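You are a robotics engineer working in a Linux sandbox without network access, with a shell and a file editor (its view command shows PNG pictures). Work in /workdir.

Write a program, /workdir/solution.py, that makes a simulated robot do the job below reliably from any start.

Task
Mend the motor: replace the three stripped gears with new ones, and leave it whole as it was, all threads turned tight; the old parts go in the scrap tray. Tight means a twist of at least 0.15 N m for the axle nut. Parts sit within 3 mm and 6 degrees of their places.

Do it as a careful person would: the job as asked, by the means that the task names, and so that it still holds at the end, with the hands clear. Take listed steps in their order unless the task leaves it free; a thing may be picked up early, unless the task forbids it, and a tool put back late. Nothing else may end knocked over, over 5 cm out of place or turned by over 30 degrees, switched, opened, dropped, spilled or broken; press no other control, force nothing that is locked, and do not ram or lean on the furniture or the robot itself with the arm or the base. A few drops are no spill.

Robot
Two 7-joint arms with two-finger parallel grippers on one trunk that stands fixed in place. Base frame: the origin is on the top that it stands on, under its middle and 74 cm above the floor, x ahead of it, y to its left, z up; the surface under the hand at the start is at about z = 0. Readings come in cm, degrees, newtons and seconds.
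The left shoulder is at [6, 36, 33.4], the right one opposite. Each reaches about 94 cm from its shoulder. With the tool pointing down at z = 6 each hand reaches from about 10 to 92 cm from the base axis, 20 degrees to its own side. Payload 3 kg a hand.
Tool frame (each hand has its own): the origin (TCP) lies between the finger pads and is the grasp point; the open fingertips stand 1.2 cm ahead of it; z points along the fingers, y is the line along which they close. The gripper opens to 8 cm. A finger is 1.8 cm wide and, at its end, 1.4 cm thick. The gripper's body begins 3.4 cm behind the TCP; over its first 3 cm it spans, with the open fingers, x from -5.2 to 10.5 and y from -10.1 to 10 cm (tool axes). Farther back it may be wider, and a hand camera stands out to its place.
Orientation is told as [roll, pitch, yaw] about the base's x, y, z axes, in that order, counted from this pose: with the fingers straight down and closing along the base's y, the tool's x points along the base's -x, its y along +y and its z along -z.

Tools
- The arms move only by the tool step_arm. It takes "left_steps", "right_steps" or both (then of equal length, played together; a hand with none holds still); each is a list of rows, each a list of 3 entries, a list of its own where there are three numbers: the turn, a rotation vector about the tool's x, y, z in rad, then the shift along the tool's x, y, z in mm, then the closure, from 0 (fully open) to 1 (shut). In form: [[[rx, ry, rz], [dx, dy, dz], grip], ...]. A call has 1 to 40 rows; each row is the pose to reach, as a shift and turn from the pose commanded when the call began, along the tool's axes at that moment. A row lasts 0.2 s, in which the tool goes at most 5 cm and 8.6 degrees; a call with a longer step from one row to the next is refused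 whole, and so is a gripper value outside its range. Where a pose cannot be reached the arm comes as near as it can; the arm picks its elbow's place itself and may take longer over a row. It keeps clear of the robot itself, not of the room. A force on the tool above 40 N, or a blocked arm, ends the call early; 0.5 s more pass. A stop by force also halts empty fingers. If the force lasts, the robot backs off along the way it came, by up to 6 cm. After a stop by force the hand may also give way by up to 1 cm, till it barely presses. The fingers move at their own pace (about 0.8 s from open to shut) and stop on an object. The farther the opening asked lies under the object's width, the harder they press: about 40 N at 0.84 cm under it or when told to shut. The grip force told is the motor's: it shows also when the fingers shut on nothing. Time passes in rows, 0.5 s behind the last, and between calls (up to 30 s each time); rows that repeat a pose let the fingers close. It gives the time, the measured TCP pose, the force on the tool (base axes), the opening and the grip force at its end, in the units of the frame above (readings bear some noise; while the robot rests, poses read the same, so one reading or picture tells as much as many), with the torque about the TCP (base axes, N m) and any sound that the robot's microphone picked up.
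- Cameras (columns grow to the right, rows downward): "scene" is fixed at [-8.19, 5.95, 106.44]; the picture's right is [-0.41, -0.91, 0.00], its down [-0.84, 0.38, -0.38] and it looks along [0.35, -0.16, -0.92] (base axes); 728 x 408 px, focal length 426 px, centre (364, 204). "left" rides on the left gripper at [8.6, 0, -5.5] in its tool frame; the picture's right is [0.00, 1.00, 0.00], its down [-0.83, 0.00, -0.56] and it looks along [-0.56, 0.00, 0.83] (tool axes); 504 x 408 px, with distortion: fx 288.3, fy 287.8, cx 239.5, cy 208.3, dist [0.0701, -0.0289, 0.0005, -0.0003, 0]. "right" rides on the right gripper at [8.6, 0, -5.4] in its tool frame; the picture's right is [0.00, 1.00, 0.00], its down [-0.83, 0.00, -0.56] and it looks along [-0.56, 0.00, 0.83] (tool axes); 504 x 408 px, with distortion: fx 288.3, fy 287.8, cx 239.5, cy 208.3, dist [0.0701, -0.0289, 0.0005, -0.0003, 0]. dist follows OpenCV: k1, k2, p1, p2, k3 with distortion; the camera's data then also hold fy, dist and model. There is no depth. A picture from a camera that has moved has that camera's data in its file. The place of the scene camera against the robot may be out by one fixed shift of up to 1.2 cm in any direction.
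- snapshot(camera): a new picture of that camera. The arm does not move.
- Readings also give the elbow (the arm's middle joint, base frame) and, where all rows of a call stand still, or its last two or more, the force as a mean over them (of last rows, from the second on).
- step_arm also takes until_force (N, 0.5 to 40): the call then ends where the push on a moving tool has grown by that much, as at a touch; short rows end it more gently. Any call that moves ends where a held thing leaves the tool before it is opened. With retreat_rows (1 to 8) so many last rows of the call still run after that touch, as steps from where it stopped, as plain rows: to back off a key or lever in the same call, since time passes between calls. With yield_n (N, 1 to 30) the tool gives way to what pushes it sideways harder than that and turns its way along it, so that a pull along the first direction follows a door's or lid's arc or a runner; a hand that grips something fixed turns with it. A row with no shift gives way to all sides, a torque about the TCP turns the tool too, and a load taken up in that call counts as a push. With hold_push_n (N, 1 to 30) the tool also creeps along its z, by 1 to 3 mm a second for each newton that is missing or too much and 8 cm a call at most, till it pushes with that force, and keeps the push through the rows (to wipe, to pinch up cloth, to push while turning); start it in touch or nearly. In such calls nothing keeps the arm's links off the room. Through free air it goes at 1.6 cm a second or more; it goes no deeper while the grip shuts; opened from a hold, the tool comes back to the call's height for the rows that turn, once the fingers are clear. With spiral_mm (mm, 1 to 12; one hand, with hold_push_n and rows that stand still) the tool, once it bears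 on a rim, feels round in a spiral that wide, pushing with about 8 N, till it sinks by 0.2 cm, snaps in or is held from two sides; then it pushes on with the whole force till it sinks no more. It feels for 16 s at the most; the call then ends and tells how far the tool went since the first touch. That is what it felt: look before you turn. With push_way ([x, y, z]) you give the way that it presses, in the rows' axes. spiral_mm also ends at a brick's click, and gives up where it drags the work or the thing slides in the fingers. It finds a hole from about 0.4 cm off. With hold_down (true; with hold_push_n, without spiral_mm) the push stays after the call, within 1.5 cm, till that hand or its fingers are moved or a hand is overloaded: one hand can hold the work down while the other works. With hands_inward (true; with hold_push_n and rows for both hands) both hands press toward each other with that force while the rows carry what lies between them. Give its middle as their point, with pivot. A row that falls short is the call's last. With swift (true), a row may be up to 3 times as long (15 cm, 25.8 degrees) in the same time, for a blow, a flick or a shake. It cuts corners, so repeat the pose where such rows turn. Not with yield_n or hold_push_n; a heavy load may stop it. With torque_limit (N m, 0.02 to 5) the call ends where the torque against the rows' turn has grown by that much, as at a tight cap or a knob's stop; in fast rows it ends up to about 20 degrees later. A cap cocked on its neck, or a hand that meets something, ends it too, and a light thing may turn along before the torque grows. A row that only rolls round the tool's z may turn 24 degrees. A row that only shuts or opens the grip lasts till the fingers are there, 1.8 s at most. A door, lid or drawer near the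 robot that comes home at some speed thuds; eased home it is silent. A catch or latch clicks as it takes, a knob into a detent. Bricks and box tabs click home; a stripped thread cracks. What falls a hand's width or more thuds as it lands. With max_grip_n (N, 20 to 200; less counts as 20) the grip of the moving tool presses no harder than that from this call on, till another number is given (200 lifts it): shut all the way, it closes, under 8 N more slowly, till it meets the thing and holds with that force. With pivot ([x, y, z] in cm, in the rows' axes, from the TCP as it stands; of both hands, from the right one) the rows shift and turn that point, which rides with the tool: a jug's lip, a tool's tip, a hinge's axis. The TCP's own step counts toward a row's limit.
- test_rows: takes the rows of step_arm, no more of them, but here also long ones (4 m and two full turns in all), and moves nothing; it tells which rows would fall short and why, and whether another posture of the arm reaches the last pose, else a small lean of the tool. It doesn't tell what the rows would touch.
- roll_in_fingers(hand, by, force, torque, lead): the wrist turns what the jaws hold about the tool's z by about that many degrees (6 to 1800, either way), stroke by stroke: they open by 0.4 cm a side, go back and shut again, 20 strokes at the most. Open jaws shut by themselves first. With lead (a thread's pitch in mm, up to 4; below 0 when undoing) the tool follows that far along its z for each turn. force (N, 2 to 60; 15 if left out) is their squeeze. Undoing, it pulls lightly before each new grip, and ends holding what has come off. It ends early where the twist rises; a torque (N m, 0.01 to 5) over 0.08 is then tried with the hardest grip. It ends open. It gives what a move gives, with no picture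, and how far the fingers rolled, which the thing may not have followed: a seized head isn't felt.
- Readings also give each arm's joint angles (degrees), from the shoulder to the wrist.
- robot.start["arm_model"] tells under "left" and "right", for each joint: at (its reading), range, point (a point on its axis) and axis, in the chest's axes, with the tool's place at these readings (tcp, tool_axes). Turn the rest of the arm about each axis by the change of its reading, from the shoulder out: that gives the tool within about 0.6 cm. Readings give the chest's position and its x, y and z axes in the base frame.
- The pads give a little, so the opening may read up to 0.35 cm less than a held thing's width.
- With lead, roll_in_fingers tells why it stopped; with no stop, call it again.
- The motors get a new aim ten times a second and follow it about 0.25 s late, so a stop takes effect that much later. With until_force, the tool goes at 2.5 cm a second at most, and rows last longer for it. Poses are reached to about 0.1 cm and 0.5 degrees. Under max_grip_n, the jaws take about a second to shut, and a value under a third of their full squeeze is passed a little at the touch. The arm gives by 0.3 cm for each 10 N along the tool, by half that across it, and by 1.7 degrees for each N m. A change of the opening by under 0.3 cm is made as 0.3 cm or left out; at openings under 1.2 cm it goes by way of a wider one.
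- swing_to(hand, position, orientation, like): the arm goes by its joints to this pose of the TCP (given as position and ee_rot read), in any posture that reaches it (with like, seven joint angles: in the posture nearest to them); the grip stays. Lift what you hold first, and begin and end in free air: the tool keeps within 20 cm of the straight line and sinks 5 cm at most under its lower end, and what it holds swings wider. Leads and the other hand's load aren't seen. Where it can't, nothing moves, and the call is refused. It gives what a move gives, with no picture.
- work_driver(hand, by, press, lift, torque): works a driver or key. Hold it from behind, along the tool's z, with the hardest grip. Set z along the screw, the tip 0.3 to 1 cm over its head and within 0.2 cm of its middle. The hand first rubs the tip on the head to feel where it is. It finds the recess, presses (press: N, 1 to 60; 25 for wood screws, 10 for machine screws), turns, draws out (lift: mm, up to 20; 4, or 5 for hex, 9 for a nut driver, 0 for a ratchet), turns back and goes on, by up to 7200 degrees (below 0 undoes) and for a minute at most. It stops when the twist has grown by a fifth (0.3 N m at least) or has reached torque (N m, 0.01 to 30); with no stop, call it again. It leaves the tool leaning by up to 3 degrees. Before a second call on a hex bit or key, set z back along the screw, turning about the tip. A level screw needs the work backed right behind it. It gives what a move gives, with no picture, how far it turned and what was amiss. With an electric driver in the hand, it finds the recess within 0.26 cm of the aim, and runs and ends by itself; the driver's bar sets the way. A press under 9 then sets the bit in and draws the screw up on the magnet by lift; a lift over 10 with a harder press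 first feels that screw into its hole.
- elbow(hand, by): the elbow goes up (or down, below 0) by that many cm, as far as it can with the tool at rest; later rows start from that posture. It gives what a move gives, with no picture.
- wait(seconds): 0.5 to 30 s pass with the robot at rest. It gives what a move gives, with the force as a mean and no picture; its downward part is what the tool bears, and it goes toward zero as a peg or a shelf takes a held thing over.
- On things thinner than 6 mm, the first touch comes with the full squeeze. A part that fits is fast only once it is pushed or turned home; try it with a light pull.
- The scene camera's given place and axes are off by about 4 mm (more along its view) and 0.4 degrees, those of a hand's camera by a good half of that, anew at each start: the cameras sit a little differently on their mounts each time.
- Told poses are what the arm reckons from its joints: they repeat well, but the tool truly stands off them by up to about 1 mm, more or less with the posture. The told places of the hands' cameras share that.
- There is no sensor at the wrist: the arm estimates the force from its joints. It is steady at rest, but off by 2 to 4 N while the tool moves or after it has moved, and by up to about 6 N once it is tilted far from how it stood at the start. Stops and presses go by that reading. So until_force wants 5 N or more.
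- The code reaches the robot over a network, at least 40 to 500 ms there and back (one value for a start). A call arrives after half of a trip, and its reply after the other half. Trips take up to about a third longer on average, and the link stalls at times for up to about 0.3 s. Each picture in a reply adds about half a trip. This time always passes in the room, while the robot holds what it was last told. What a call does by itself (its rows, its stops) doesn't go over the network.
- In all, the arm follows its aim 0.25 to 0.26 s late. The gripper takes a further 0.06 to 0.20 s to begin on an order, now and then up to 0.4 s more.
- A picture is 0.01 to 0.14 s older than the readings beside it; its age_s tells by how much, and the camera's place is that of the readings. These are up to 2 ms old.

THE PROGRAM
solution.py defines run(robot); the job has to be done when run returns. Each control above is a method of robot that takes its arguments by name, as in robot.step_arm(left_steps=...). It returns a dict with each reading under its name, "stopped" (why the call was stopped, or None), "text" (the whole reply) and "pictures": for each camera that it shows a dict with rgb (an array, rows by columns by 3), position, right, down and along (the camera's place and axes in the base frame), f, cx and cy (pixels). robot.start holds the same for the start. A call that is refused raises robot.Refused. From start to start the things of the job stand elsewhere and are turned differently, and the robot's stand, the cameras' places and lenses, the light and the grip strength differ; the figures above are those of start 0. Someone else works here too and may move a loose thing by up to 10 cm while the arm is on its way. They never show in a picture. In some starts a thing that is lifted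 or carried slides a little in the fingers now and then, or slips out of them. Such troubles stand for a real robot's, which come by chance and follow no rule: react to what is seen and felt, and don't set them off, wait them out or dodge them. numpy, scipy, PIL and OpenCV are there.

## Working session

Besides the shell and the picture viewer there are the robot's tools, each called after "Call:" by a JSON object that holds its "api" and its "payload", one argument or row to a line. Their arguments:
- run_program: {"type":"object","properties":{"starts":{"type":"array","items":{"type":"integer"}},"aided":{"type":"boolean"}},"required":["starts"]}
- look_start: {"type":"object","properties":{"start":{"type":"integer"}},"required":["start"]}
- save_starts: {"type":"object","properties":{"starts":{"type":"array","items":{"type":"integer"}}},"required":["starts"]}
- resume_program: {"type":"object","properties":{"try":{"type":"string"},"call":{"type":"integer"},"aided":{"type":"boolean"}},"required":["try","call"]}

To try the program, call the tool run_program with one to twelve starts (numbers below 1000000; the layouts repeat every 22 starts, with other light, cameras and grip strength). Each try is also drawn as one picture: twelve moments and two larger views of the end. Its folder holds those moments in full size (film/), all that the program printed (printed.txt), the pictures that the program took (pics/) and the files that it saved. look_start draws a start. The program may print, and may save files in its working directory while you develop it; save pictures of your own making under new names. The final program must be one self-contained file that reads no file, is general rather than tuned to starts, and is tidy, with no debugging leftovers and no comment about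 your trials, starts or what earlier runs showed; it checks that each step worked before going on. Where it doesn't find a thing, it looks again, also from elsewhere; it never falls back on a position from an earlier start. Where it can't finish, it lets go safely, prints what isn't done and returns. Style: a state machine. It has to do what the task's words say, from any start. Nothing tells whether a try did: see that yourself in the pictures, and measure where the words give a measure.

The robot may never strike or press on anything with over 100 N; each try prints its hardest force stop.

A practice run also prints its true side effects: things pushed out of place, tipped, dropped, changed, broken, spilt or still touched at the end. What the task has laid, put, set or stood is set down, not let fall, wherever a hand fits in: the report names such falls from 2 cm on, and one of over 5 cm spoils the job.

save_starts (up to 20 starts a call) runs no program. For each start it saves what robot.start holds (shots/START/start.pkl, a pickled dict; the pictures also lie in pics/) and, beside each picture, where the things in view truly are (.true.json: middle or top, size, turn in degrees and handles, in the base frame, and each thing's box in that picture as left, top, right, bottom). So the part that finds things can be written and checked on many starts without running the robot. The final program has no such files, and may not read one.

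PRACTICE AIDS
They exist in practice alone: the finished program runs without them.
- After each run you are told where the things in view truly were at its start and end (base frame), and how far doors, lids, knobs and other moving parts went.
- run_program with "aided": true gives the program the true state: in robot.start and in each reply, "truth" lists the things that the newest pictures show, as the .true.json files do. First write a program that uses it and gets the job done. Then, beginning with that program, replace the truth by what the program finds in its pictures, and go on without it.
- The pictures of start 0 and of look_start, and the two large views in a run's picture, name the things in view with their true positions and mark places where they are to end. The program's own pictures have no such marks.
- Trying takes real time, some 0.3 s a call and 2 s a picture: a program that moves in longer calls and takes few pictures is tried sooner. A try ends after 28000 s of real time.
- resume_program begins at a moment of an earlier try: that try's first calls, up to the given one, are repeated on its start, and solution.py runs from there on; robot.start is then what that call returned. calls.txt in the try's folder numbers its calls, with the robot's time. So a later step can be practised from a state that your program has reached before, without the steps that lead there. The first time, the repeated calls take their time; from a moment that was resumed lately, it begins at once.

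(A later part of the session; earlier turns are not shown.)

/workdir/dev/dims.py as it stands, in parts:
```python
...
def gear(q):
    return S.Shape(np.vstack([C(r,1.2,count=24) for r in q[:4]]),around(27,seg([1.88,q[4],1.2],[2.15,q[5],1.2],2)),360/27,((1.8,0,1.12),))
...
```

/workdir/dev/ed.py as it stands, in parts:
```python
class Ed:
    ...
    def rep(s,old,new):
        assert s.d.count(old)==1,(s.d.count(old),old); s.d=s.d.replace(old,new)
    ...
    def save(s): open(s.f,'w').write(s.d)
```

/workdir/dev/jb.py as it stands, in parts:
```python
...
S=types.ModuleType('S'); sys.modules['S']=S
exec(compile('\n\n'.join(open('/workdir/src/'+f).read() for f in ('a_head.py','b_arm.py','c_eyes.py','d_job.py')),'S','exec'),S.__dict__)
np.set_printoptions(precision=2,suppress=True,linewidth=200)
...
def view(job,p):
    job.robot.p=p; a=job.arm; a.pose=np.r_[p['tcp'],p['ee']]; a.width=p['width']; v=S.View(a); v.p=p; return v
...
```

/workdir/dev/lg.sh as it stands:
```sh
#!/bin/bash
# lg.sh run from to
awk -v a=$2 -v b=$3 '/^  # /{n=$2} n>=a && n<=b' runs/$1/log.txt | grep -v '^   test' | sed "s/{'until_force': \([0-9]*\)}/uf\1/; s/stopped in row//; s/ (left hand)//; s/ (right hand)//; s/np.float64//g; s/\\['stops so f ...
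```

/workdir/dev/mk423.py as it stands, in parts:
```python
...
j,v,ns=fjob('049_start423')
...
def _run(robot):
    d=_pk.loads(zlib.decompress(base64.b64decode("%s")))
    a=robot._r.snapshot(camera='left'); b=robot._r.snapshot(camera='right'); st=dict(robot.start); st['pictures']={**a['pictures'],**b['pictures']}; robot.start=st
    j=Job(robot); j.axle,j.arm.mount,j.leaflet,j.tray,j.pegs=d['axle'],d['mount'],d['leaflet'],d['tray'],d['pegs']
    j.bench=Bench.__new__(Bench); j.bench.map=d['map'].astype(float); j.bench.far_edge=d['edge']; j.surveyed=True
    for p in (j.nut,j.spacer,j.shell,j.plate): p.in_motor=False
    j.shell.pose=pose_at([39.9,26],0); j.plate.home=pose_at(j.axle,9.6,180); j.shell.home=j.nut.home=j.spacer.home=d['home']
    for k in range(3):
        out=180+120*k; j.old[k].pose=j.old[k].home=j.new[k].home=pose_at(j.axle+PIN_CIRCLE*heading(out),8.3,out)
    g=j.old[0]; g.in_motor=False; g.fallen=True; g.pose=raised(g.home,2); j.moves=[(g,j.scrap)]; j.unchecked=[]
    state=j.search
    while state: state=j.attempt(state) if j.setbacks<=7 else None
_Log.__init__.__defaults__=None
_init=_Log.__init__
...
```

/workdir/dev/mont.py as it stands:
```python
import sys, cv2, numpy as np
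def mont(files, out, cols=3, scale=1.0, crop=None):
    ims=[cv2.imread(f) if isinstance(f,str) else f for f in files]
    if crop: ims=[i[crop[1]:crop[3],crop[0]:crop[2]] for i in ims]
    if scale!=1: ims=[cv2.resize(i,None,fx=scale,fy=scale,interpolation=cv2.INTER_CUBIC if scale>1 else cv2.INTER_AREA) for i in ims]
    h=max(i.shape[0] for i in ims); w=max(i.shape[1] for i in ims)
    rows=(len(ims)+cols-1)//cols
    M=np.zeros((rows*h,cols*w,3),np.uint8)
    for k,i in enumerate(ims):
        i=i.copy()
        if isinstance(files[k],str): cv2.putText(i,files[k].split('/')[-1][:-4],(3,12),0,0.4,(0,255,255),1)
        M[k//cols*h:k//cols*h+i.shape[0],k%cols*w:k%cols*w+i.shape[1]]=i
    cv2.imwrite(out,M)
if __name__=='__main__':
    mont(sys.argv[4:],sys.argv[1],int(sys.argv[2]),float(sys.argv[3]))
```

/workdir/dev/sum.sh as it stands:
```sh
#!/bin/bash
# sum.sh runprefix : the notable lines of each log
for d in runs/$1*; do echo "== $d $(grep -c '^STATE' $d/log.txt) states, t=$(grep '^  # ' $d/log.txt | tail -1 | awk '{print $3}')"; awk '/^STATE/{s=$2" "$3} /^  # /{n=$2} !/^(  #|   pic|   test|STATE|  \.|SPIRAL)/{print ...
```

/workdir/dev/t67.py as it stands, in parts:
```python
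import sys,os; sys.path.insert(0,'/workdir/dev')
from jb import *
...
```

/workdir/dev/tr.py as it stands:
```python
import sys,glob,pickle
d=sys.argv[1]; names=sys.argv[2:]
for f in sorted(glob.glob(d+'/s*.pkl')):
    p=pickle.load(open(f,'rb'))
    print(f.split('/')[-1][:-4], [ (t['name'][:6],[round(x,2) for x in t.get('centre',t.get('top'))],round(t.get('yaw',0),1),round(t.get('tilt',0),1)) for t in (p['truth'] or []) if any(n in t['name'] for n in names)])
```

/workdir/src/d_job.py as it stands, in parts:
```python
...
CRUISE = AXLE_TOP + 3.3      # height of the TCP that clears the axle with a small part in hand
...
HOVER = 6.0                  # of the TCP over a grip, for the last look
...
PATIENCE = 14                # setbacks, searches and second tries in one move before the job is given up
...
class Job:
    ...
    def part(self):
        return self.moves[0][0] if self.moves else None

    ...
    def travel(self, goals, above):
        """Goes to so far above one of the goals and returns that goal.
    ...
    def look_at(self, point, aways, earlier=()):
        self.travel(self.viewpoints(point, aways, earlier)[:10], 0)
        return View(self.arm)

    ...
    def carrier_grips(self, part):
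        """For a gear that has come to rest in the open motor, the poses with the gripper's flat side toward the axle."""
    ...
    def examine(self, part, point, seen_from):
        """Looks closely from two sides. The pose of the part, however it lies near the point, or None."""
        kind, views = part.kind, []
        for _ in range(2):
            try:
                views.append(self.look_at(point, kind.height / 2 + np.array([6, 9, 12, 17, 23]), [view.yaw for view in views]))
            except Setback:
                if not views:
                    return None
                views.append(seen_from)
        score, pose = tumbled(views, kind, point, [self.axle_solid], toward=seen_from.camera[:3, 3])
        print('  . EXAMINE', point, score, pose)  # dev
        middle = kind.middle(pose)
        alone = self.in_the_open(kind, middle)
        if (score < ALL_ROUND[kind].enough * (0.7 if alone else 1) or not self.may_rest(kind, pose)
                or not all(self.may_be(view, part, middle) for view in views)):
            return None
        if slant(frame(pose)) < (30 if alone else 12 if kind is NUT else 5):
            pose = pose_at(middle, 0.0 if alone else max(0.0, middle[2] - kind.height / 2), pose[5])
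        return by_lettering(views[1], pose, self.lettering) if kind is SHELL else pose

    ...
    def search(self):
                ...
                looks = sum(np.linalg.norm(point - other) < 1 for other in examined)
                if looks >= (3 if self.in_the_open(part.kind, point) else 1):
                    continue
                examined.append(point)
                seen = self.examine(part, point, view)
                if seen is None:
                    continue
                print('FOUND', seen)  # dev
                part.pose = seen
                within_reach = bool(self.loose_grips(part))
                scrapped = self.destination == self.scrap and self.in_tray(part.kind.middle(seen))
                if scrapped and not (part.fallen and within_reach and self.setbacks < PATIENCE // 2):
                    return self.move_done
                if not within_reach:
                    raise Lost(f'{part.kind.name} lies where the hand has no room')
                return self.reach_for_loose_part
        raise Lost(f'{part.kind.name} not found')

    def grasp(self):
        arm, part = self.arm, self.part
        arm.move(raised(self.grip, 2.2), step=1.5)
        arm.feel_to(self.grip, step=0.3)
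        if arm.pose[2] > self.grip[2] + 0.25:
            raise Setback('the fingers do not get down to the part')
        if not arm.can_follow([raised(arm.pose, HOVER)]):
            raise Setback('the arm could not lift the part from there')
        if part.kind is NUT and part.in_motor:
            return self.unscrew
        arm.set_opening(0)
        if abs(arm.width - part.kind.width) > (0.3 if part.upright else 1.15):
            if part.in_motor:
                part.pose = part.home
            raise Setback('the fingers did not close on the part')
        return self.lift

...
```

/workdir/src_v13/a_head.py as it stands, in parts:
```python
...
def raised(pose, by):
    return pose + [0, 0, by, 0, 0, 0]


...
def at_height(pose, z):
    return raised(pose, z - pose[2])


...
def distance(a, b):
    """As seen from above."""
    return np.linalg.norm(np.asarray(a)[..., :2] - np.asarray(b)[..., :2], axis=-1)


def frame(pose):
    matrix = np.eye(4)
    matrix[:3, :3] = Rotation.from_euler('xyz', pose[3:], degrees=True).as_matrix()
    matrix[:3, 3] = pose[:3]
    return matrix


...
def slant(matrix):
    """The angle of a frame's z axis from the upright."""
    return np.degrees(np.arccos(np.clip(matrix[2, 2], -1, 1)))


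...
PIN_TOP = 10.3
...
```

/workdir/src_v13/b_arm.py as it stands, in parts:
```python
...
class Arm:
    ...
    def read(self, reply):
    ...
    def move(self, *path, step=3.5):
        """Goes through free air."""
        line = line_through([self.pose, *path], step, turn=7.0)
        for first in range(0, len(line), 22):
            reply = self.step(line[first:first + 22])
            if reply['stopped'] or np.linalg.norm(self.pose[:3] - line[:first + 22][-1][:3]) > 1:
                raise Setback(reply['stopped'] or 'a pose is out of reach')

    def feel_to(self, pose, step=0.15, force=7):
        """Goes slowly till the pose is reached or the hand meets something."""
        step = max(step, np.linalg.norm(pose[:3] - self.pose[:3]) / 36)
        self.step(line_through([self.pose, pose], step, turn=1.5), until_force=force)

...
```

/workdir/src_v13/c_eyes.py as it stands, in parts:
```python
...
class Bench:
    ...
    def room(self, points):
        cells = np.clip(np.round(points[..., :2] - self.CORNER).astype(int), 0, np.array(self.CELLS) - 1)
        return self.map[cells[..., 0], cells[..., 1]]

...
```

```bash
cd /workdir && python3 dev/mont.py /tmp/m.png 3 0.9 $(ls runs/052_start423/s00[5-9]*.png runs/052_start423/s011*.png); grep -E "EXAMINE" runs/052_start423/log.txt | head -12 | cut -c1-140; n=$(grep "pic s055" runs/052_start423/log.txt | sed 's/.*call //;s/)//'); bash dev/lg.sh 052_start423 $((n-5)) $((n+5)) 150
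```

```text
  . EXAMINE [11.79 -7.93  9.5 ] 0.3604347212290142 [  11.88   -7.67    9.92   35.2   -19.24 -117.5 ]
  . EXAMINE [11.88 -7.67  9.5 ] 0.1993836794641307 [ 11.97  -7.17  10.93  77.82  -1.51 176.54]
  . EXAMINE [ 29.7  -21.82   2.1 ] 0.06953220900473682 [ 28.56 -20.94   1.83  64.14  -1.51 -12.38]
  . EXAMINE [ 25.35 -21.27   2.1 ] 0.12693168153327028 [ 27.09 -21.67   1.05 -85.29   1.27  -1.45]
  . EXAMINE [ 22.46 -35.89   2.1 ] 0.21262698644593586 [  24.08  -36.45    0.8    81.31  -12.53 -151.46]
  . EXAMINE [ 30.24 -23.45   2.1 ] 0.1600252031420524 [ 29.57 -22.68   2.27  89.74  -4.94 167.3 ]
  . EXAMINE [13.23  4.14  0.6 ] 0.02239968525232361 [13.28  1.66  1.9  88.98  0.72 85.39]
  . EXAMINE [15.95  1.96  0.6 ] -0.04575671656666896 [ 15.16  -2.71   3.61  61.88  -5.   167.98]
  . EXAMINE [ 26.44 -21.82   2.1 ] 0.09959101379668894 [ 27.45 -21.13   1.18  67.8    1.95 -15.42]
  . EXAMINE [ 25.35 -27.8    2.1 ] 0.1377486248592366 [ 24.59 -26.97   1.87  46.93  -8.89 -94.87]
  . EXAMINE [ 26.27 -36.98   2.1 ] 0.06872351474852183 [ 26.63 -38.75   0.3   42.8   -9.55 -60.88]
  . EXAMINE [ 23.6  -35.07   2.1 ] 0.12923589016962814 [ 22.41 -33.9    1.16  46.81  -8.24 -95.47]
  # 250 898.1 r401   [40.81,37.84,7.16] [-0.2,0.1,-119.8] [-0.5,-0.8,-0.1] 8.0 [20.9,5.6,-21.1,164.3,10.0,10.8,-129.7]  
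   pic s054_search_stripped (call 251)
  . EXAMINE [40.56 37.41  0.6 ] 0.014728306388133848 [  36.82   40.86    3.92  -86.05   -6.54 -170.32]
  # 252 905.2 r442 elbow {'by': 15} [40.81,37.83,7.16] [-0.2,0.1,-119.7] [-0.7,-0.9,-0.2] 8.0 [20.9,5.6,-21.2,164.3,10.0,10.8,-129.7]  
  # 254 908.6 r463   [36.62,36.2,7.19] [0.3,0.1,-60.1] [-0.8,0.9,-0.9] 8.0 [29.4,0.9,-29.1,171.9,1.4,7.1,-61.2]  
   pic s055_search_stripped (call 255)
  # 256 910.3 r470 elbow {'by': 15} [36.64,36.2,7.2] [0.3,0.1,-60.2] [-0.7,0.8,-0.9] 8.0 [29.4,0.8,-29.1,171.9,1.4,7.2,-61.3]  
  # 258 915.9 r502   [34.19,37.23,7.17] [0.1,24.1,83.4] [-0.2,2.2,0.8] 8.0 [31.0,0.1,-37.6,167.3,53.7,29.7,25.6]  
  # 259 917.0 r509   [34.03,36.5,6.85] [-0.3,24.9,89.7] [-0.9,0.4,-0.2] 8.0 [31.8,0.7,-36.4,167.8,63.5,28.5,24.3]  
   pic s056_search_stripped (call 260)
  . EXAMINE [34.03 34.15  0.6 ] 0.13068284310132622 [  34.51   33.13    1.19  -86.83  -13.89 -123.43]
```

View /tmp/m.png

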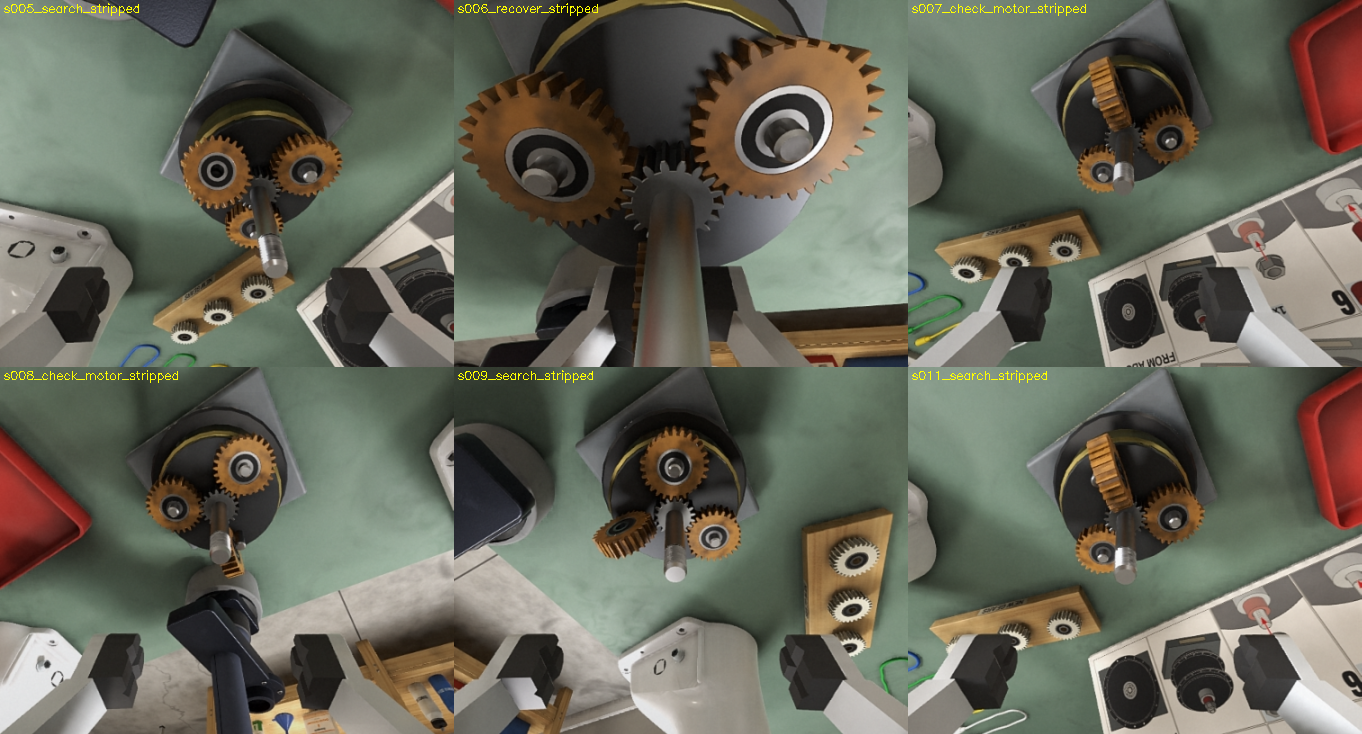

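```bash
cd /workdir && grep -h "CORE" runs/04[34]_*/log.txt | sed 's/array//g' | awk '{gsub(/[\[\]\(\),]/," "); printf "%s %s %s | %s %s %s\n",$3,$4,$8,$9,$10,$14}' | head -24; cat > /tmp/e.py <<'EOF'
import sys; sys.path.insert(0,'/workdir/dev')
from ed import Ed
e=Ed('d_job.py')
e.rep('''        """Looks closely from two sides. The pose of the part, however it lies near the point, or None."""
        kind, views = part.kind, []
''','''        """Looks closely from two sides, though not so low that the fingers could catch on something beside it.
        The pose of the part, however it lies near the point, or None."""
        kind, views = part.kind, []
        aways = kind.height / 2 + np.array([6 if point[2] > 3 or self.bench.room(point) > 7 else 9, 10, 12, 17, 23])
''')
e.rep("self.look_at(point, kind.height / 2 + np.array([6, 9, 12, 17, 23]), [view.yaw for view in views])","self.look_at(point, aways, [view.yaw for view in views])")
e.rep('''                part.pose = seen
                within_reach =''','''                part.pose = seen
                if self.cocked(part) and self.setbacks < PATIENCE // 2:
                    return self.level_gear
                within_reach =''')
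e.rep('''    def grasp(self):
''','''    def cocked(self, part):
        """Whether it is a gear that hangs aslant on the tip of a pin."""
        return (part.pin is not None and 12 < slant(frame(part.pose)) < 60 and abs(part.pose[2] - PIN_TOP) < 0.9
                and any(distance(part.pose, gear.home) < 0.8 for gear in self.old))

    def level_gear(self):
        """Presses a cocked gear level with the fingertips, since a grip would tip it onto its edge."""
        arm = self.arm
        arm.opening = 2.0
        over = self.travel(self.carrier_grips(self.part), HOVER)
        arm.move(raised(over, 3.6), step=1.5)
        arm.feel_to(at_height(over, PIN_TOP + 2), step=0.1, force=6)
        arm.move(at_height(arm.pose, CRUISE), step=1.5)
        return self.search

    def grasp(self):
''')
e.save()
EOF
python3 /tmp/e.py; cd dev; python3 - <<'EOF'
s=open('mk423.py').read()
s=s.replace("    state=j.search\n","    state=j.search\n    j.sweep=lambda near, f=j.sweep: islice(f(near), 1)\n").replace("j.setbacks<=7","j.setbacks<=5")
open('mk423.py','w').write(s)
EOF
python3 mk423.py
```

```text
-0.04 0.09 -0.14 | -0.09 0.08 -0.8
0.01 -0.03 -14.15 | -0.02 -0. 0.45
-0.02 0. 0.49 |   
-0.01 0.03 -12.62 | -0.06 0.12 0.79
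0.01 0.02 -12.78 | -0.02 0.04 0.25
-0.03 0.01 0.4 | -0.05 -0.02 0.97
-0.01 0.1 -0.3 |   
-0.01 0.07 -0.23 |   
-0.52 -0.22 -1.62 | -0.65 -0.16 -0.28
-0.07 0.57 3.77 | -0.1 0.61 3.74
-0.69 -0.37 -3.97 | -0.73 -0.36 -3.79
0.55 0.1 3.16 | 0.55 0.09 3.19
-0.17 -0.57 -3.23 | -0.21 -0.56 -3.2
0.45 0.57 3.69 | 0.42 0.56 3.88
-0.1 -0.04 0.93 | -0.09 -0.06 0.79
0.5 -0.2 -2.42 | 0.38 -0.25 -2.51
```

Call:
{"api": "resume_program", "payload": {
  "try": "049_start423",
  "call": 159,
  "aided": true
}}

```text
start 423: the program ran to its end; ended at 774 s after 185 calls; force stops 0; side effects: none; picture: runs/053_start423/film.png
truly, at the start (base frame, cm): planet gear middle [27.3, -24.5, 2.9], turned -103.0 degrees; planet gear middle [25.7, -31.8, 2.9], turned -72.0 degrees; planet gear middle [24.0, -39.1, 2.9], turned -41.0 degrees; hub shell middle [15.0, -8.0, 9.0], turned -90.0 degrees; axle spacer middle [15.0, -8.0, 13.6], turned -90.0 degrees; axle nut middle [15.0, -8.0, 14.9], turned -90.0 degrees; mot scrap top [23.1, 17.3, 0.4], turned -88.0 degrees; yellow lead middle [38.2, -57.6, 0.3]; green lead middle [30.3, -57.5, 0.3]; hub motor leaflet middle [45.1, -6.3, 13.3], turned -85.0 degrees; white lead middle [45.9, -56.0, 0.3]; blue lead middle [22.6, -57.6, 0.3]; yellow plug middle [36.1, -67.1, 0.6], turned 0.0 degrees; green plug middle [32.3, -67.1, 0.6], turned 0.0 degrees; yellow plug middle [40.1, -67.1, 0.6], turned 0.0 degrees; white plug middle [43.9, -65.6, 0.6], turned 0.0 degrees
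truly, at the end (base frame, cm): planet gear middle [27.3, -24.5, 2.9], turned -103.0 degrees; hub shell middle [39.9, 26.0, 4.0], turned -31.0 degrees; axle nut middle [53.9, 46.0, 0.6], turned -3.0 degrees; stripped gear middle [11.5, -7.7, 10.5], turned -176.0 degrees; stripped gear middle [16.7, -10.9, 8.9], turned -60.0 degrees; stripped gear middle [16.7, -5.1, 8.9], turned 60.0 degrees; hub motor core middle [15.0, -8.0, 8.0], turned -90.0 degrees; scrap tray middle [23.1, 17.3, 1.5], turned -88.0 degrees; hub motor leaflet middle [45.1, -6.3, 13.3], turned -85.0 degrees; gear board middle [25.7, -31.8, 1.5], turned -103.0 degrees
FOUND [  11.56   -7.59    9.77   19.63   -5.72 -142.56]
FOUND [  11.68   -7.59    9.74   19.26    7.31 -164.63]
```

```bash
cd /workdir && r=$(ls runs | tail -1); bash dev/sum.sh $r 130; bash dev/lg.sh $r 24 48 130 | grep -v elbow; python3 dev/tr.py runs/$r stripped | cut -c1-170 | head -14
```

```text
== runs/053_start423 11 states, t=773.9
  [23 search stripped] FOUND [  11.82   -7.78    9.75   35.09  -13.84 -130.29]
  [55 search stripped] FOUND [  11.78   -7.81    9.76   34.7   -15.86 -131.52]
  [87 search stripped] FOUND [  11.74   -7.84    9.81   35.11  -16.24 -132.14]
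  [119 search stripped] FOUND [  11.66   -8.09    9.74   38.      7.21 -165.38]
  [150 search stripped] FOUND [  11.56   -7.59    9.77   19.63   -5.72 -142.56]
  [182 search stripped] FOUND [  11.68   -7.59    9.74   19.26    7.31 -164.63]
  [182 search stripped] real seconds 291
  # 27 511.6 r41   [11.61,-7.47,18.59] [-0.2,-0.2,172.3] [-2.5,0.8,-0.4] 1.97 [70.7,-4.4,12.1,148.3,1.9,36.3,-106.5]  
  # 28 512.5 r41   [11.64,-7.44,16.34] [0.0,0.0,172.4] [-0.2,-0.3,-0.6] 1.97 [70.3,-1.2,12.3,149.1,0.4,32.1,-105.3]  
  # 29 513.7 r42   [11.66,-7.46,14.06] [0.0,0.0,172.5] [2.7,0.4,-1.4] 1.97 [70.0,2.4,12.4,149.3,-1.1,28.3,-104.1]  
  # 30 516.3 r44  uf6 [11.62,-7.54,13.51] [0.1,0.1,172.4] [0.7,0.0,-0.1] 1.97 [70.0,3.4,12.4,149.3,-1.6,27.3,-103.7] STOP  9: touc
  # 31 517.9 r46   [11.66,-7.43,19.22] [0.1,0.1,172.4] [-0.1,-0.6,-0.8] 1.97 [69.7,-5.5,13.1,148.4,2.0,36.9,-106.4]  
STATE search stripped gear
  # 34 522.5 r49   [15.16,-7.93,21.16] [0.1,-0.1,-119.8] [-0.7,-1.1,-0.3] 7.95 [61.8,-6.4,16.6,145.6,2.8,40.5,-43.6]  
   pic s006_search_stripped (call 35)
  # 38 528.5 r55   [15.13,-7.95,21.2] [0.0,0.0,149.7] [0.7,-1.1,-0.9] 7.95 [66.2,-6.2,12.2,145.5,2.0,40.6,-133.6]  
   pic s007_search_stripped (call 39)
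  # 42 535.6 r61   [15.16,-7.93,21.16] [0.0,0.1,-64.4] [0.7,-1.4,0.5] 7.95 [55.0,-6.6,23.5,145.4,4.0,40.7,10.9]  
  # 43 537.5 r63   [15.17,-7.93,21.25] [0.1,0.0,-29.8] [0.6,0.1,-1.6] 7.95 [57.4,-6.6,21.1,145.4,3.6,40.8,45.8]  
   pic s008_search_stripped (call 44)
  # 47 542.3 r67   [11.29,-7.75,21.97] [-0.2,0.1,-0.2] [0.0,-1.2,-1.4] 7.95 [57.9,-9.3,25.5,146.7,6.1,41.7,78.4]  
   pic s009_search_stripped (call 48)
s000_search_stripped [('stripp', [11.5, -7.6, 10.5], -176.0, 42), ('stripp', [16.7, -10.9, 8.9], -60.0, 0), ('stripp', [16.7, -5.1, 8.9], 60.0, 0)]
s001_search_stripped [('stripp', [11.5, -7.6, 10.5], -176.0, 42), ('stripp', [16.7, -10.9, 8.9], -60.0, 0), ('stripp', [16.7, -5.1, 8.9], 60.0, 0)]
s002_search_stripped [('stripp', [11.5, -7.6, 10.5], -176.0, 42), ('stripp', [16.7, -10.9, 8.9], -60.0, 0), ('stripp', [16.7, -5.1, 8.9], 60.0, 0)]
s003_search_stripped [('stripp', [11.5, -7.6, 10.5], -176.0, 42), ('stripp', [16.7, -10.9, 8.9], -60.0, 0), ('stripp', [16.7, -5.1, 8.9], 60.0, 0)]
s004_search_stripped [('stripp', [11.5, -7.6, 10.5], -176.0, 42), ('stripp', [16.7, -10.9, 8.9], -60.0, 0), ('stripp', [16.7, -5.1, 8.9], 60.0, 0)]
s005_search_stripped [('stripp', [11.5, -7.6, 10.5], -176.0, 42), ('stripp', [16.7, -10.9, 8.9], -60.0, 0), ('stripp', [16.7, -5.1, 8.9], 60.0, 0)]
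s006_search_stripped [('stripp', [11.5, -7.6, 10.5], -176.0, 40), ('stripp', [16.7, -10.9, 8.9], -60.0, 0), ('stripp', [16.7, -5.1, 8.9], 60.0, 0)]
s007_search_stripped [('stripp', [11.5, -7.6, 10.5], -176.0, 40), ('stripp', [16.7, -10.9, 8.9], -60.0, 0), ('stripp', [16.7, -5.1, 8.9], 60.0, 0)]
s008_search_stripped [('stripp', [11.5, -7.6, 10.5], -176.0, 40), ('stripp', [16.7, -10.9, 8.9], -60.0, 0), ('stripp', [16.7, -5.1, 8.9], 60.0, 0)]
s009_search_stripped [('stripp', [11.5, -7.6, 10.5], -176.0, 40), ('stripp', [16.7, -10.9, 8.9], -60.0, 0), ('stripp', [16.7, -5.1, 8.9], 60.0, 0)]
s010_search_stripped [('stripp', [11.5, -7.6, 10.5], -176.0, 40), ('stripp', [16.7, -10.9, 8.9], -60.0, 0), ('stripp', [16.7, -5.1, 8.9], 60.0, 0)]
s011_search_stripped [('stripp', [11.5, -7.6, 10.5], -176.0, 40), ('stripp', [16.7, -10.9, 8.9], -60.0, 0), ('stripp', [16.7, -5.1, 8.9], 60.0, 0)]
s012_search_stripped [('stripp', [11.5, -7.6, 10.5], -176.0, 39), ('stripp', [16.7, -10.9, 8.9], -60.0, 0), ('stripp', [16.7, -5.1, 8.9], 60.0, 0)]
s013_search_stripped [('stripp', [11.5, -7.6, 10.5], -176.0, 39), ('stripp', [16.7, -10.9, 8.9], -60.0, 0), ('stripp', [16.7, -5.1, 8.9], 60.0, 0)]
```

```bash
cd /workdir && ls && ls dev && wc -l src/* && diff -r src_v13 src
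```

```text
__pycache__
build.sh
dev
pics
runs
shots
solution.py
src
src_v1
src_v10
src_v11
src_v12
src_v13
src_v2
src_v3
src_v4
src_v5
src_v6
src_v7
src_v8
src_v9
start0
v
__pycache__
base.py
col.py
data.py
devwrap.py
dims.py
e1.py
e2.py
e3.py
e4.py
e5.py
e6.py
e7.py
e8.py
ed.py
explore1.py
final.py
final_v12.py
final_v13.py
fj.py
fk.py
jb.py
kin.py
lg.sh
mk423.py
mock.py
mont.py
pv.py
stub_eyes.py
sum.sh
t1.py
t10.py
t11.py
t12.py
t12b.py
t13.py
t14.py
t15.py
t16.py
t17.py
t18.py
t19.py
t2.py
t20.py
t21.py
t22.py
t23.py
t24.py
t25.py
t26.py
t27.py
t28.py
t29.py
t3.py
t30.py
t31.py
t32.py
t33.py
t34.py
t4.py
t40.py
t41.py
t42.py
t43.py
t44.py
t45.py
t46.py
t47.py
t48.py
t49.py
t5.py
t50.py
t6.py
t60.py
t61.py
t62.py
t63.py
t64.py
t65.py
t66.py
t67.py
t68.py
t7.py
t70.py
t71.py
t72.py
t73.py
t74.py
t8.py
t9.py
topv.py
tr.py
  171 src/a_head.py
  207 src/b_arm.py
  526 src/c_eyes.py
  918 src/d_job.py
 1822 total
diff -r src_v13/d_job.py src/d_job.py
112c112,113
<         """The least gap to each obstacle as the hand, with these points on it, goes through the poses."""
---
>         """The least gap to the table and to each obstacle as the hand, with these points on it, goes through the poses,
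>         and last the forearm's gap to the leaflet."""
234c235
<     def bench_grips(self, part):
---
>     def loose_grips(self, part):
235a237,249
>         return self.carrier_grips(part) + (self.bench_grips(part) if part.upright else self.righting_grips(part))
> 
>     def carrier_grips(self, part):
>         """For a gear that has come to rest in the open motor, the poses with the gripper's flat side toward the axle."""
>         middle = part.kind.middle(part.pose)
>         if part.pin is None or distance(middle, self.axle) > PIN_CIRCLE + 1.2:
>             return []
>         outward = bearing(middle[:2] - self.axle)
>         z = max(middle[2] + (0.8 if part.upright else 0.2), part.kind.seat + part.kind.grip_height)
>         return [pose_at(middle, z, yaw) for off in (0, 10, -10) for yaw in self.arm.yaws(middle, outward + off)]
> 
>     def bench_grips(self, part):
>         """The hand's poses on a loose part that stands upright, the best first."""
237,238d250
<         if not part.upright:
<             return self.righting_grips(part)
279c291,292
<                 room = min(free, self.gaps(points, hand)[1:].min(), self.clutter_gap(points, hand) + 0.5)
---
>                 _, *hand_gaps, forearm_gap = self.gaps(points, hand)
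>                 room = min(free, *hand_gaps, forearm_gap - 3, self.clutter_gap(points, hand) + 0.5)
351c364,365
<         """Looks closely from two sides. The pose of the part, however it lies near the point, or None."""
---
>         """Looks closely from two sides, though not so low that the fingers could catch on something beside it.
>         The pose of the part, however it lies near the point, or None."""
352a367
>         aways = kind.height / 2 + np.array([6 if point[2] > 3 or self.bench.room(point) > 7 else 9, 10, 12, 17, 23])
355c370
<                 views.append(self.look_at(point, kind.height / 2 + np.array([6, 9, 12, 17, 23]), [view.yaw for view in views]))
---
>                 views.append(self.look_at(point, aways, [view.yaw for view in views]))
489c504
<         self.grip = self.travel(self.bench_grips(part), HOVER)
---
>         self.grip = self.travel(self.loose_grips(part), HOVER)
541c556,558
<                 within_reach = bool(self.bench_grips(part))
---
>                 if self.cocked(part) and self.setbacks < PATIENCE // 2:
>                     return self.level_gear
>                 within_reach = bool(self.loose_grips(part))
548a566,580
> 
>     def cocked(self, part):
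>         """Whether it is a gear that hangs aslant on the tip of a pin."""
>         return (part.pin is not None and 12 < slant(frame(part.pose)) < 60 and abs(part.pose[2] - PIN_TOP) < 0.9
>                 and any(distance(part.pose, gear.home) < 0.8 for gear in self.old))
> 
>     def level_gear(self):
>         """Presses a cocked gear level with the fingertips, since a grip would tip it onto its edge."""
>         arm = self.arm
>         arm.opening = 2.0
>         over = self.travel(self.carrier_grips(self.part), HOVER)
>         arm.move(raised(over, 3.6), step=1.5)
>         arm.feel_to(at_height(over, PIN_TOP + 2), step=0.1, force=6)
>         arm.move(at_height(arm.pose, CRUISE), step=1.5)
>         return self.search
```

```bash
cd /workdir && cat src/a_head.py src/b_arm.py
```

```text
"""Mend the hub motor: take it apart, scrap the stripped gears, fit new ones and close it again.

Lengths are in cm and angles in degrees. A pose is [x, y, z, roll, pitch, yaw] in the base frame.
The pose of a part is that of the middle of its underside. The hand's frame has its origin at the
TCP and lies like the base frame when the fingers point straight down at yaw 0, so its camera
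stands on its -x side and a positive pitch leans the hand away from the camera.
"""
from dataclasses import dataclass
from itertools import islice, product

import cv2
import numpy as np
from scipy import ndimage
from scipy.spatial.transform import Rotation


# ---------------------------------------------------------------- geometry

def pose_at(xy, z, yaw=0.0, pitch=0.0):
    return np.array([xy[0], xy[1], z, 0.0, pitch, yaw])


def raised(pose, by):
    return pose + [0, 0, by, 0, 0, 0]


def turned(pose, by):
    return pose + [0, 0, 0, 0, 0, by]


def at_height(pose, z):
    return raised(pose, z - pose[2])


def wrap(angle, period=360.0):
    return (angle + period / 2) % period - period / 2


def heading(angle):
    angle = np.radians(angle)
    return np.stack([np.cos(angle), np.sin(angle)], -1)


def bearing(vector):
    return np.degrees(np.arctan2(vector[..., 1], vector[..., 0]))


def distance(a, b):
    """As seen from above."""
    return np.linalg.norm(np.asarray(a)[..., :2] - np.asarray(b)[..., :2], axis=-1)


def frame(pose):
    matrix = np.eye(4)
    matrix[:3, :3] = Rotation.from_euler('xyz', pose[3:], degrees=True).as_matrix()
    matrix[:3, 3] = pose[:3]
    return matrix


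def pose_of(matrix, yaw_near=0.0):
    pose = np.r_[matrix[:3, 3], Rotation.from_matrix(matrix[:3, :3]).as_euler('xyz', degrees=True)]
    pose[5] = yaw_near + wrap(pose[5] - yaw_near)
    return pose


def carried(matrix, points):
    return points @ matrix[:3, :3].T + matrix[:3, 3]


def moved_along(pose, before, after):
    """The pose of a thing once what it rests on has gone from one place on the table to another."""
    return pose_of(frame(pose_at(after, 0, after[5])) @ np.linalg.inv(frame(pose_at(before, 0, before[5]))) @ frame(pose), pose[5])


def leaned(pose, toward, by):
    """The pose with its top tipped toward a bearing."""
    matrix = frame(pose)
    matrix[:3, :3] = Rotation.from_rotvec(np.r_[by * heading(toward + 90), 0], degrees=True).as_matrix() @ matrix[:3, :3]
    return pose_of(matrix, pose[5])


def slant(matrix):
    """The angle of a frame's z axis from the upright."""
    return np.degrees(np.arccos(np.clip(matrix[2, 2], -1, 1)))


def local(pose, points):
    """Points seen from an upright thing: along its yaw, across it, and their height."""
    along = heading(pose[5])
    offset = points[..., :2] - pose[:2]
    return offset @ along, offset @ [-along[1], along[0]], points[..., 2]


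def cheapest_first(options):
    """The options of (cost, option) pairs."""
    return [option for _, option in sorted(options, key=lambda entry: entry[0])]


def line_through(poses, step, turn):
    """Evenly spaced poses on the straight lines from the first pose to the last."""
    line = []
    for start, end in zip(poses, poses[1:]):
        change = end - start
        count = max(np.linalg.norm(change[:3]) / step, np.linalg.norm(change[3:]) / turn, 1)
        line += list(np.linspace(start, end, int(np.ceil(count)) + 1)[1:])
    return line


# ---------------------------------------------------------------- the motor's parts

@dataclass(frozen=True)
class Kind:
    name: str
    radius: float
    height: float
    seat: float         # height of its underside in the motor
    entry: float        # height of its underside where its bore meets the axle or pin
    grip_height: float  # of the TCP over its underside
    width: float        # between the pads
    opening: float      # of the fingers that clears it in the motor
    leeway: tuple       # by how much less and more the hand may lean and still fit it
    keyed: float = 0.0  # height over its seat from which it goes on only at the right yaw
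    lean: float = 0.0   # pitch of the hand that keeps the gripper's body clear of the axle
    reversible: bool = False

    def middle(self, pose):
        return carried(frame(pose), np.array([0, 0, self.height / 2]))

    def level_at(self, middle, yaw=0.0):
        return pose_at(middle, middle[2] - self.height / 2, yaw)

    def rims(self):
        """Points round its underside and its top."""
        rings = (self.radius, 0), (min(self.radius, self.width / 2), self.height)
        return np.vstack([np.c_[radius * heading(np.arange(0, 360, 30)), np.full(12, z)] for radius, z in rings])

    def lowest(self, pose):
        return carried(frame(pose), self.rims())[:, 2].min()


AXLE_TOP = 15.9
SHELL_DECK = 6.53           # height of the shell's flat top over its underside
PIN_TOP = 10.3
PIN_CIRCLE = 3.375
SUN_TOP = 9.5
GEAR_TEETH = 27
TOOTH = 360 / GEAR_TEETH
THREAD_PITCH_MM = 1.75

NUT = Kind('axle nut', 1.25, 1.2, 14.3, AXLE_TOP, 1.55, 1.9, 3.2, (-4, 4))
SPACER = Kind('spacer', 1.1, 1.3, 13.0, AXLE_TOP, 1.35, 2.15, 3.35, (-21, 21), reversible=True)
SHELL = Kind('hub shell', 7.0, 8.0, 5.0, AXLE_TOP - 6.0, 7.9, 3.4, 4.6, (-8, 8), keyed=1.2)
PLATE = Kind('retaining plate', 4.3, 1.4, 9.6, AXLE_TOP, 1.93, 2.85, 3.75, (-6, 6), keyed=0.7, lean=40)
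OLD_GEAR = Kind('stripped gear', 2.175, 1.2, 8.3, PIN_TOP, 1.4, 4.2, 5.4, (-4, 17), reversible=True)
NEW_GEAR = Kind('new gear', 2.175, 1.2, 8.3, PIN_TOP, 1.4, 4.2, 5.4, (-4, 17), keyed=1.2, reversible=True)

BOARD_SIZE, BOARD_TOP, PEG_SEAT = (22.0, 8.0), 1.5, 2.3
TRAY_SIZE, TRAY_RIM, TRAY_FLOOR = np.array([20.0, 13.0]), 3.0, 0.4
LEAFLET_WIDTH, LEAFLET_DEPTH, LEAFLET_HEIGHT, LEAFLET_SLOPE = 42.0, 19.3, 26.5, 1.75


class Setback(Exception):
    """A step did not work out; the job looks again and repeats it."""


class Slipped(Setback):
    """The part has left the fingers."""


class Lost(Setback):
    """A whole search has not brought the part within reach."""
# ---------------------------------------------------------------- the arms

TOOL_AXES = np.array([-1.0, 1.0, -1.0])
SIDES = {'left': 1, 'right': -1}
SHOULDERS = {name: np.array([6.0, 36.0 * side]) for name, side in SIDES.items()}
SHOULDER_HEIGHT, FOREARM_BULGE = 33.4, 8.8
SPANS = (22.0, 68.5)        # the range between shoulder and wrist, less the bulge
WRIST = np.array([0.0, 0.0, 20.7])
FULL_OPENING = 8.0


class Arm:
    """One arm. Every move is reckoned from the measured pose, which takes out its lag."""

    def __init__(self, robot, name):
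        self.robot, self.name = robot, name
        self.side, self.shoulder = SIDES[name], SHOULDERS[name]
        self.read(robot.start)
        self.opening = self.width
        self.camera_place = carried(np.linalg.inv(frame(self.pose)), np.array(robot.start['pictures'][name]['position']))
        self.mount = np.zeros(6)    # how the camera truly sits, seen from its told place
        self.greys = []             # the colours that the camera has given to the grey fingers

    def read(self, reply):
        def reading(key):
            return np.array(reply[f'{self.name}_{key}'], float)
        self.pose, self.joints = np.r_[reading('position'), reading('ee_rot')], reading('joint angles')
        wrist_yaw = bearing(self.pose[:2] - self.shoulder) + self.side * self.joints[6]
        self.pose[5] = wrist_yaw + wrap(self.pose[5] - wrist_yaw)
        self.width, self.squeeze = reading('grip_width'), reading('grip_force')
        return reply

    def easy_yaw(self, xy):
        """The yaw at which the wrist is in the middle of its range there."""
        return bearing(xy[:2] - self.shoulder) - 40 * self.side

    def yaws(self, xy, near, period=360.0):
        """The yaws, whole periods from the given one, that the wrist can take there."""
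        middle = self.easy_yaw(xy)
        first = middle + wrap(near - middle, period)
        steps = np.arange(-(360 // period), 360 // period + 1)
        return [yaw for yaw in first + period * steps if abs(yaw - middle) < 170]

    def drawn_in(self, pose):
        """The pose, moved toward the shoulder as far as the arm's length asks."""
        wrist = carried(frame(pose), WRIST)
        reach = FOREARM_BULGE + np.sqrt(max(SPANS[1] ** 2 - (wrist[2] - SHOULDER_HEIGHT) ** 2, 0))
        inward = heading(bearing(self.shoulder - wrist[:2]))
        return pose + np.r_[max(distance(wrist, self.shoulder) - reach, 0) * inward, 0, 0, 0, 0]

    def rows(self, poses):
        back = np.linalg.inv(frame(self.pose))
        grip = float(np.clip(1 - self.opening / FULL_OPENING, 0, 1))
        rows, turn = [], np.zeros(3)
        for pose in poses:
            change = back @ frame(pose)
            before, turn = turn, Rotation.from_matrix(change[:3, :3]).as_rotvec()
            if np.linalg.norm(turn - before) > np.pi:
                turn = turn * (1 - 2 * np.pi / np.linalg.norm(turn))
            rows.append([(turn * TOOL_AXES).tolist(), (10 * change[:3, 3] * TOOL_AXES).tolist(), grip])
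        return {f'{self.name}_steps': rows}

    def keeping_hold(self, control, **arguments):
        """Runs a control of the robot and notices if a held part is lost on the way."""
        holding = self.opening == 0 and self.width > 0.6
        reply = self.read(control(**arguments))
        if holding and (self.width < 0.6 or 'left the' in (reply['stopped'] or '')):
            raise Slipped('the part has left the fingers')
        return reply

    def step(self, poses, **options):
        return self.keeping_hold(self.robot.step_arm, **self.rows(poses), **options)

    def can_follow(self, path):
        line = line_through([self.pose, *path], step=100, turn=80)
        return 'every row is in reach' in self.robot.test_rows(**self.rows(line))['text']

    def move(self, *path, step=3.5):
        """Goes through free air."""
        line = line_through([self.pose, *path], step, turn=7.0)
        for first in range(0, len(line), 22):
            reply = self.step(line[first:first + 22])
            if reply['stopped'] or np.linalg.norm(self.pose[:3] - line[:first + 22][-1][:3]) > 1:
                raise Setback(reply['stopped'] or 'a pose is out of reach')

    def feel_to(self, pose, step=0.15, force=7):
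        """Goes slowly till the pose is reached or the hand meets something."""
        step = max(step, np.linalg.norm(pose[:3] - self.pose[:3]) / 36)
        self.step(line_through([self.pose, pose], step, turn=1.5), until_force=force)

    def feel_round(self, width_mm):
        """Presses down lightly and circles till what the hand holds sinks."""
        down = -frame(self.pose)[2, :3] * TOOL_AXES
        self.step([self.pose] * 3, hold_push_n=8, spiral_mm=width_mm, push_way=down.tolist())

    def set_opening(self, opening):
        self.opening = opening
        self.step([self.pose])

    def roll(self, by, **options):
        lead = THREAD_PITCH_MM if by > 0 else -THREAD_PITCH_MM
        reply = self.read(self.robot.roll_in_fingers(hand=self.name, by=by, force=30, lead=lead, **options))
        self.opening = 0 if self.squeeze > 5 else self.width
        if self.width < 0.6:
            raise Slipped('the fingers have shut on nothing')
        return reply['stopped'] or ''

    def unwind(self):
        """Turns the wrist to the middle of its range."""
        self.move(pose_at(self.pose, self.pose[2], self.easy_yaw(self.pose)))

    def swing_to(self, pose, joints):
        self.keeping_hold(self.robot.swing_to, hand=self.name, position=pose[:3].tolist(),
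                          orientation=wrap(pose[3:]).tolist(), like=joints)

    @property
    def twist(self):
        """How far the upper arm has rolled out of the posture with the elbow at the top."""
        return abs(self.joints[2])

    def raise_elbow(self):
        self.keeping_hold(self.robot.elbow, hand=self.name, by=15)

    def untwist(self):
        """Swings the arm, high over the table and away from the wall, into a posture with all its joints far from their ends."""
        spot = self.shoulder + 42 * heading(-35 * self.side)
        high = self.drawn_in(at_height(self.pose, max(self.pose[2], 42)))
        self.step(line_through([self.pose, high, np.r_[min(high[0], spot[0] + 5), high[1:]]], step=2.5, turn=7))
        if self.pose[2] < 24:
            raise Setback('the arm does not get clear of the table')
        self.swing_to(pose_at(spot, 46, self.easy_yaw(spot)), [35, -15, 0, 115, 0, 80, -40])

    def rest(self):
        """Goes up and outward, where it leaves the whole table to the other arm."""
        self.move(at_height(self.pose, max(self.pose[2], 45)))
        self.swing_to(np.array([39, 41 * self.side, 60, -12 * self.side, 0, 0]), [20, -35, -22, 108, 0, 107, 0])


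# ---------------------------------------------------------------- clearance

def hand_points(opening):
    """Points on the outside of the fingers, the gripper's body, its camera and the wrist."""
    def block(xs, ys, zs):
        return np.stack(np.meshgrid(xs, ys, zs), -1).reshape(-1, 3)
    both = np.array([-1, 1])
    around = heading(np.arange(0, 360, 45))
    return np.vstack([
        block([-0.9, 0, 0.9], np.outer(opening / 2 + np.array([0, 0.7, 1.4]), both), [-1.2]),
        block(1.0 * both, (opening / 2 + 1.7) * both, [0.7]),
        block(1.1 * both, (opening / 2 + 2.8) * both, [2.4]),
        block(2.2 * both, np.linspace(-10.1, 10.1, 9), [3.4, 10]),
        block([5.2], 1.7 * both, [4.5, 9]),
        block([-10.5, -8, -5], 2.3 * both, [3.6, 9]),
        *[np.c_[6.5 * around, np.full(8, z)] for z in (12, 19, 26)]])


def table_top(points):
    return points[..., 2] + 3


def post(xy, radius, top):
    return lambda points: np.maximum(distance(points, xy) - radius, points[..., 2] - top)


def tray_walls(pose):
    def gap(points):
        along, across, z = local(pose, points)
        outside = np.maximum(abs(along) - TRAY_SIZE[0] / 2, abs(across) - TRAY_SIZE[1] / 2)
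        return np.maximum(abs(outside + 0.2) - 0.3, z - TRAY_RIM)
    return gap


def board_slab(pegs):
    pose = pose_at(np.mean(pegs, 0), 0, bearing(pegs[-1] - pegs[0]))

    def gap(points):
        along, across, z = local(pose, points)
        return np.max([abs(along) - BOARD_SIZE[0] / 2, abs(across) - BOARD_SIZE[1] / 2, 5 * (z - BOARD_TOP + 0.2)], 0)
    return gap


def leaflet_wedge(pose):
    def gap(points):
        depth, across, z = local(pose, points)
        face = (z - LEAFLET_SLOPE * depth) / np.hypot(1, LEAFLET_SLOPE)
        return np.max([face, abs(across) - LEAFLET_WIDTH / 2, depth - LEAFLET_DEPTH, z - LEAFLET_HEIGHT], 0)
    return gap


def riding(points, poses):
    """Where points that ride with the hand are at each of the poses."""
    turns = Rotation.from_euler('xyz', poses[:, 3:], degrees=True).as_matrix()
    return np.einsum('nij,kj->nki', turns, points) + poses[:, None, :3]


def forearm_points(arm, poses):
    """Points on the forearm's lower end, which bulges out to the right of the way the arm reaches."""
    wrists = riding(WRIST[None], poses)
    offsets = np.stack(np.meshgrid([-14, -FOREARM_BULGE, -4], [-13, -6, 4], [-5.5, 3]), -1).reshape(-1, 3)
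    return riding(offsets, np.c_[wrists[:, 0], np.zeros((len(poses), 2)), bearing(wrists[:, 0, :2] - arm.shoulder)])


def cramp(arm, poses):
    """By how much the wrist comes nearer to its own shoulder, or goes farther from it, than suits the elbow."""
    wrists = riding(WRIST[None], np.atleast_2d(poses))[:, 0]
    span = np.hypot(distance(wrists, arm.shoulder) - FOREARM_BULGE, wrists[:, 2] - SHOULDER_HEIGHT)
    return max(0.0, SPANS[0] - span.min(), span.max() - SPANS[1])
```

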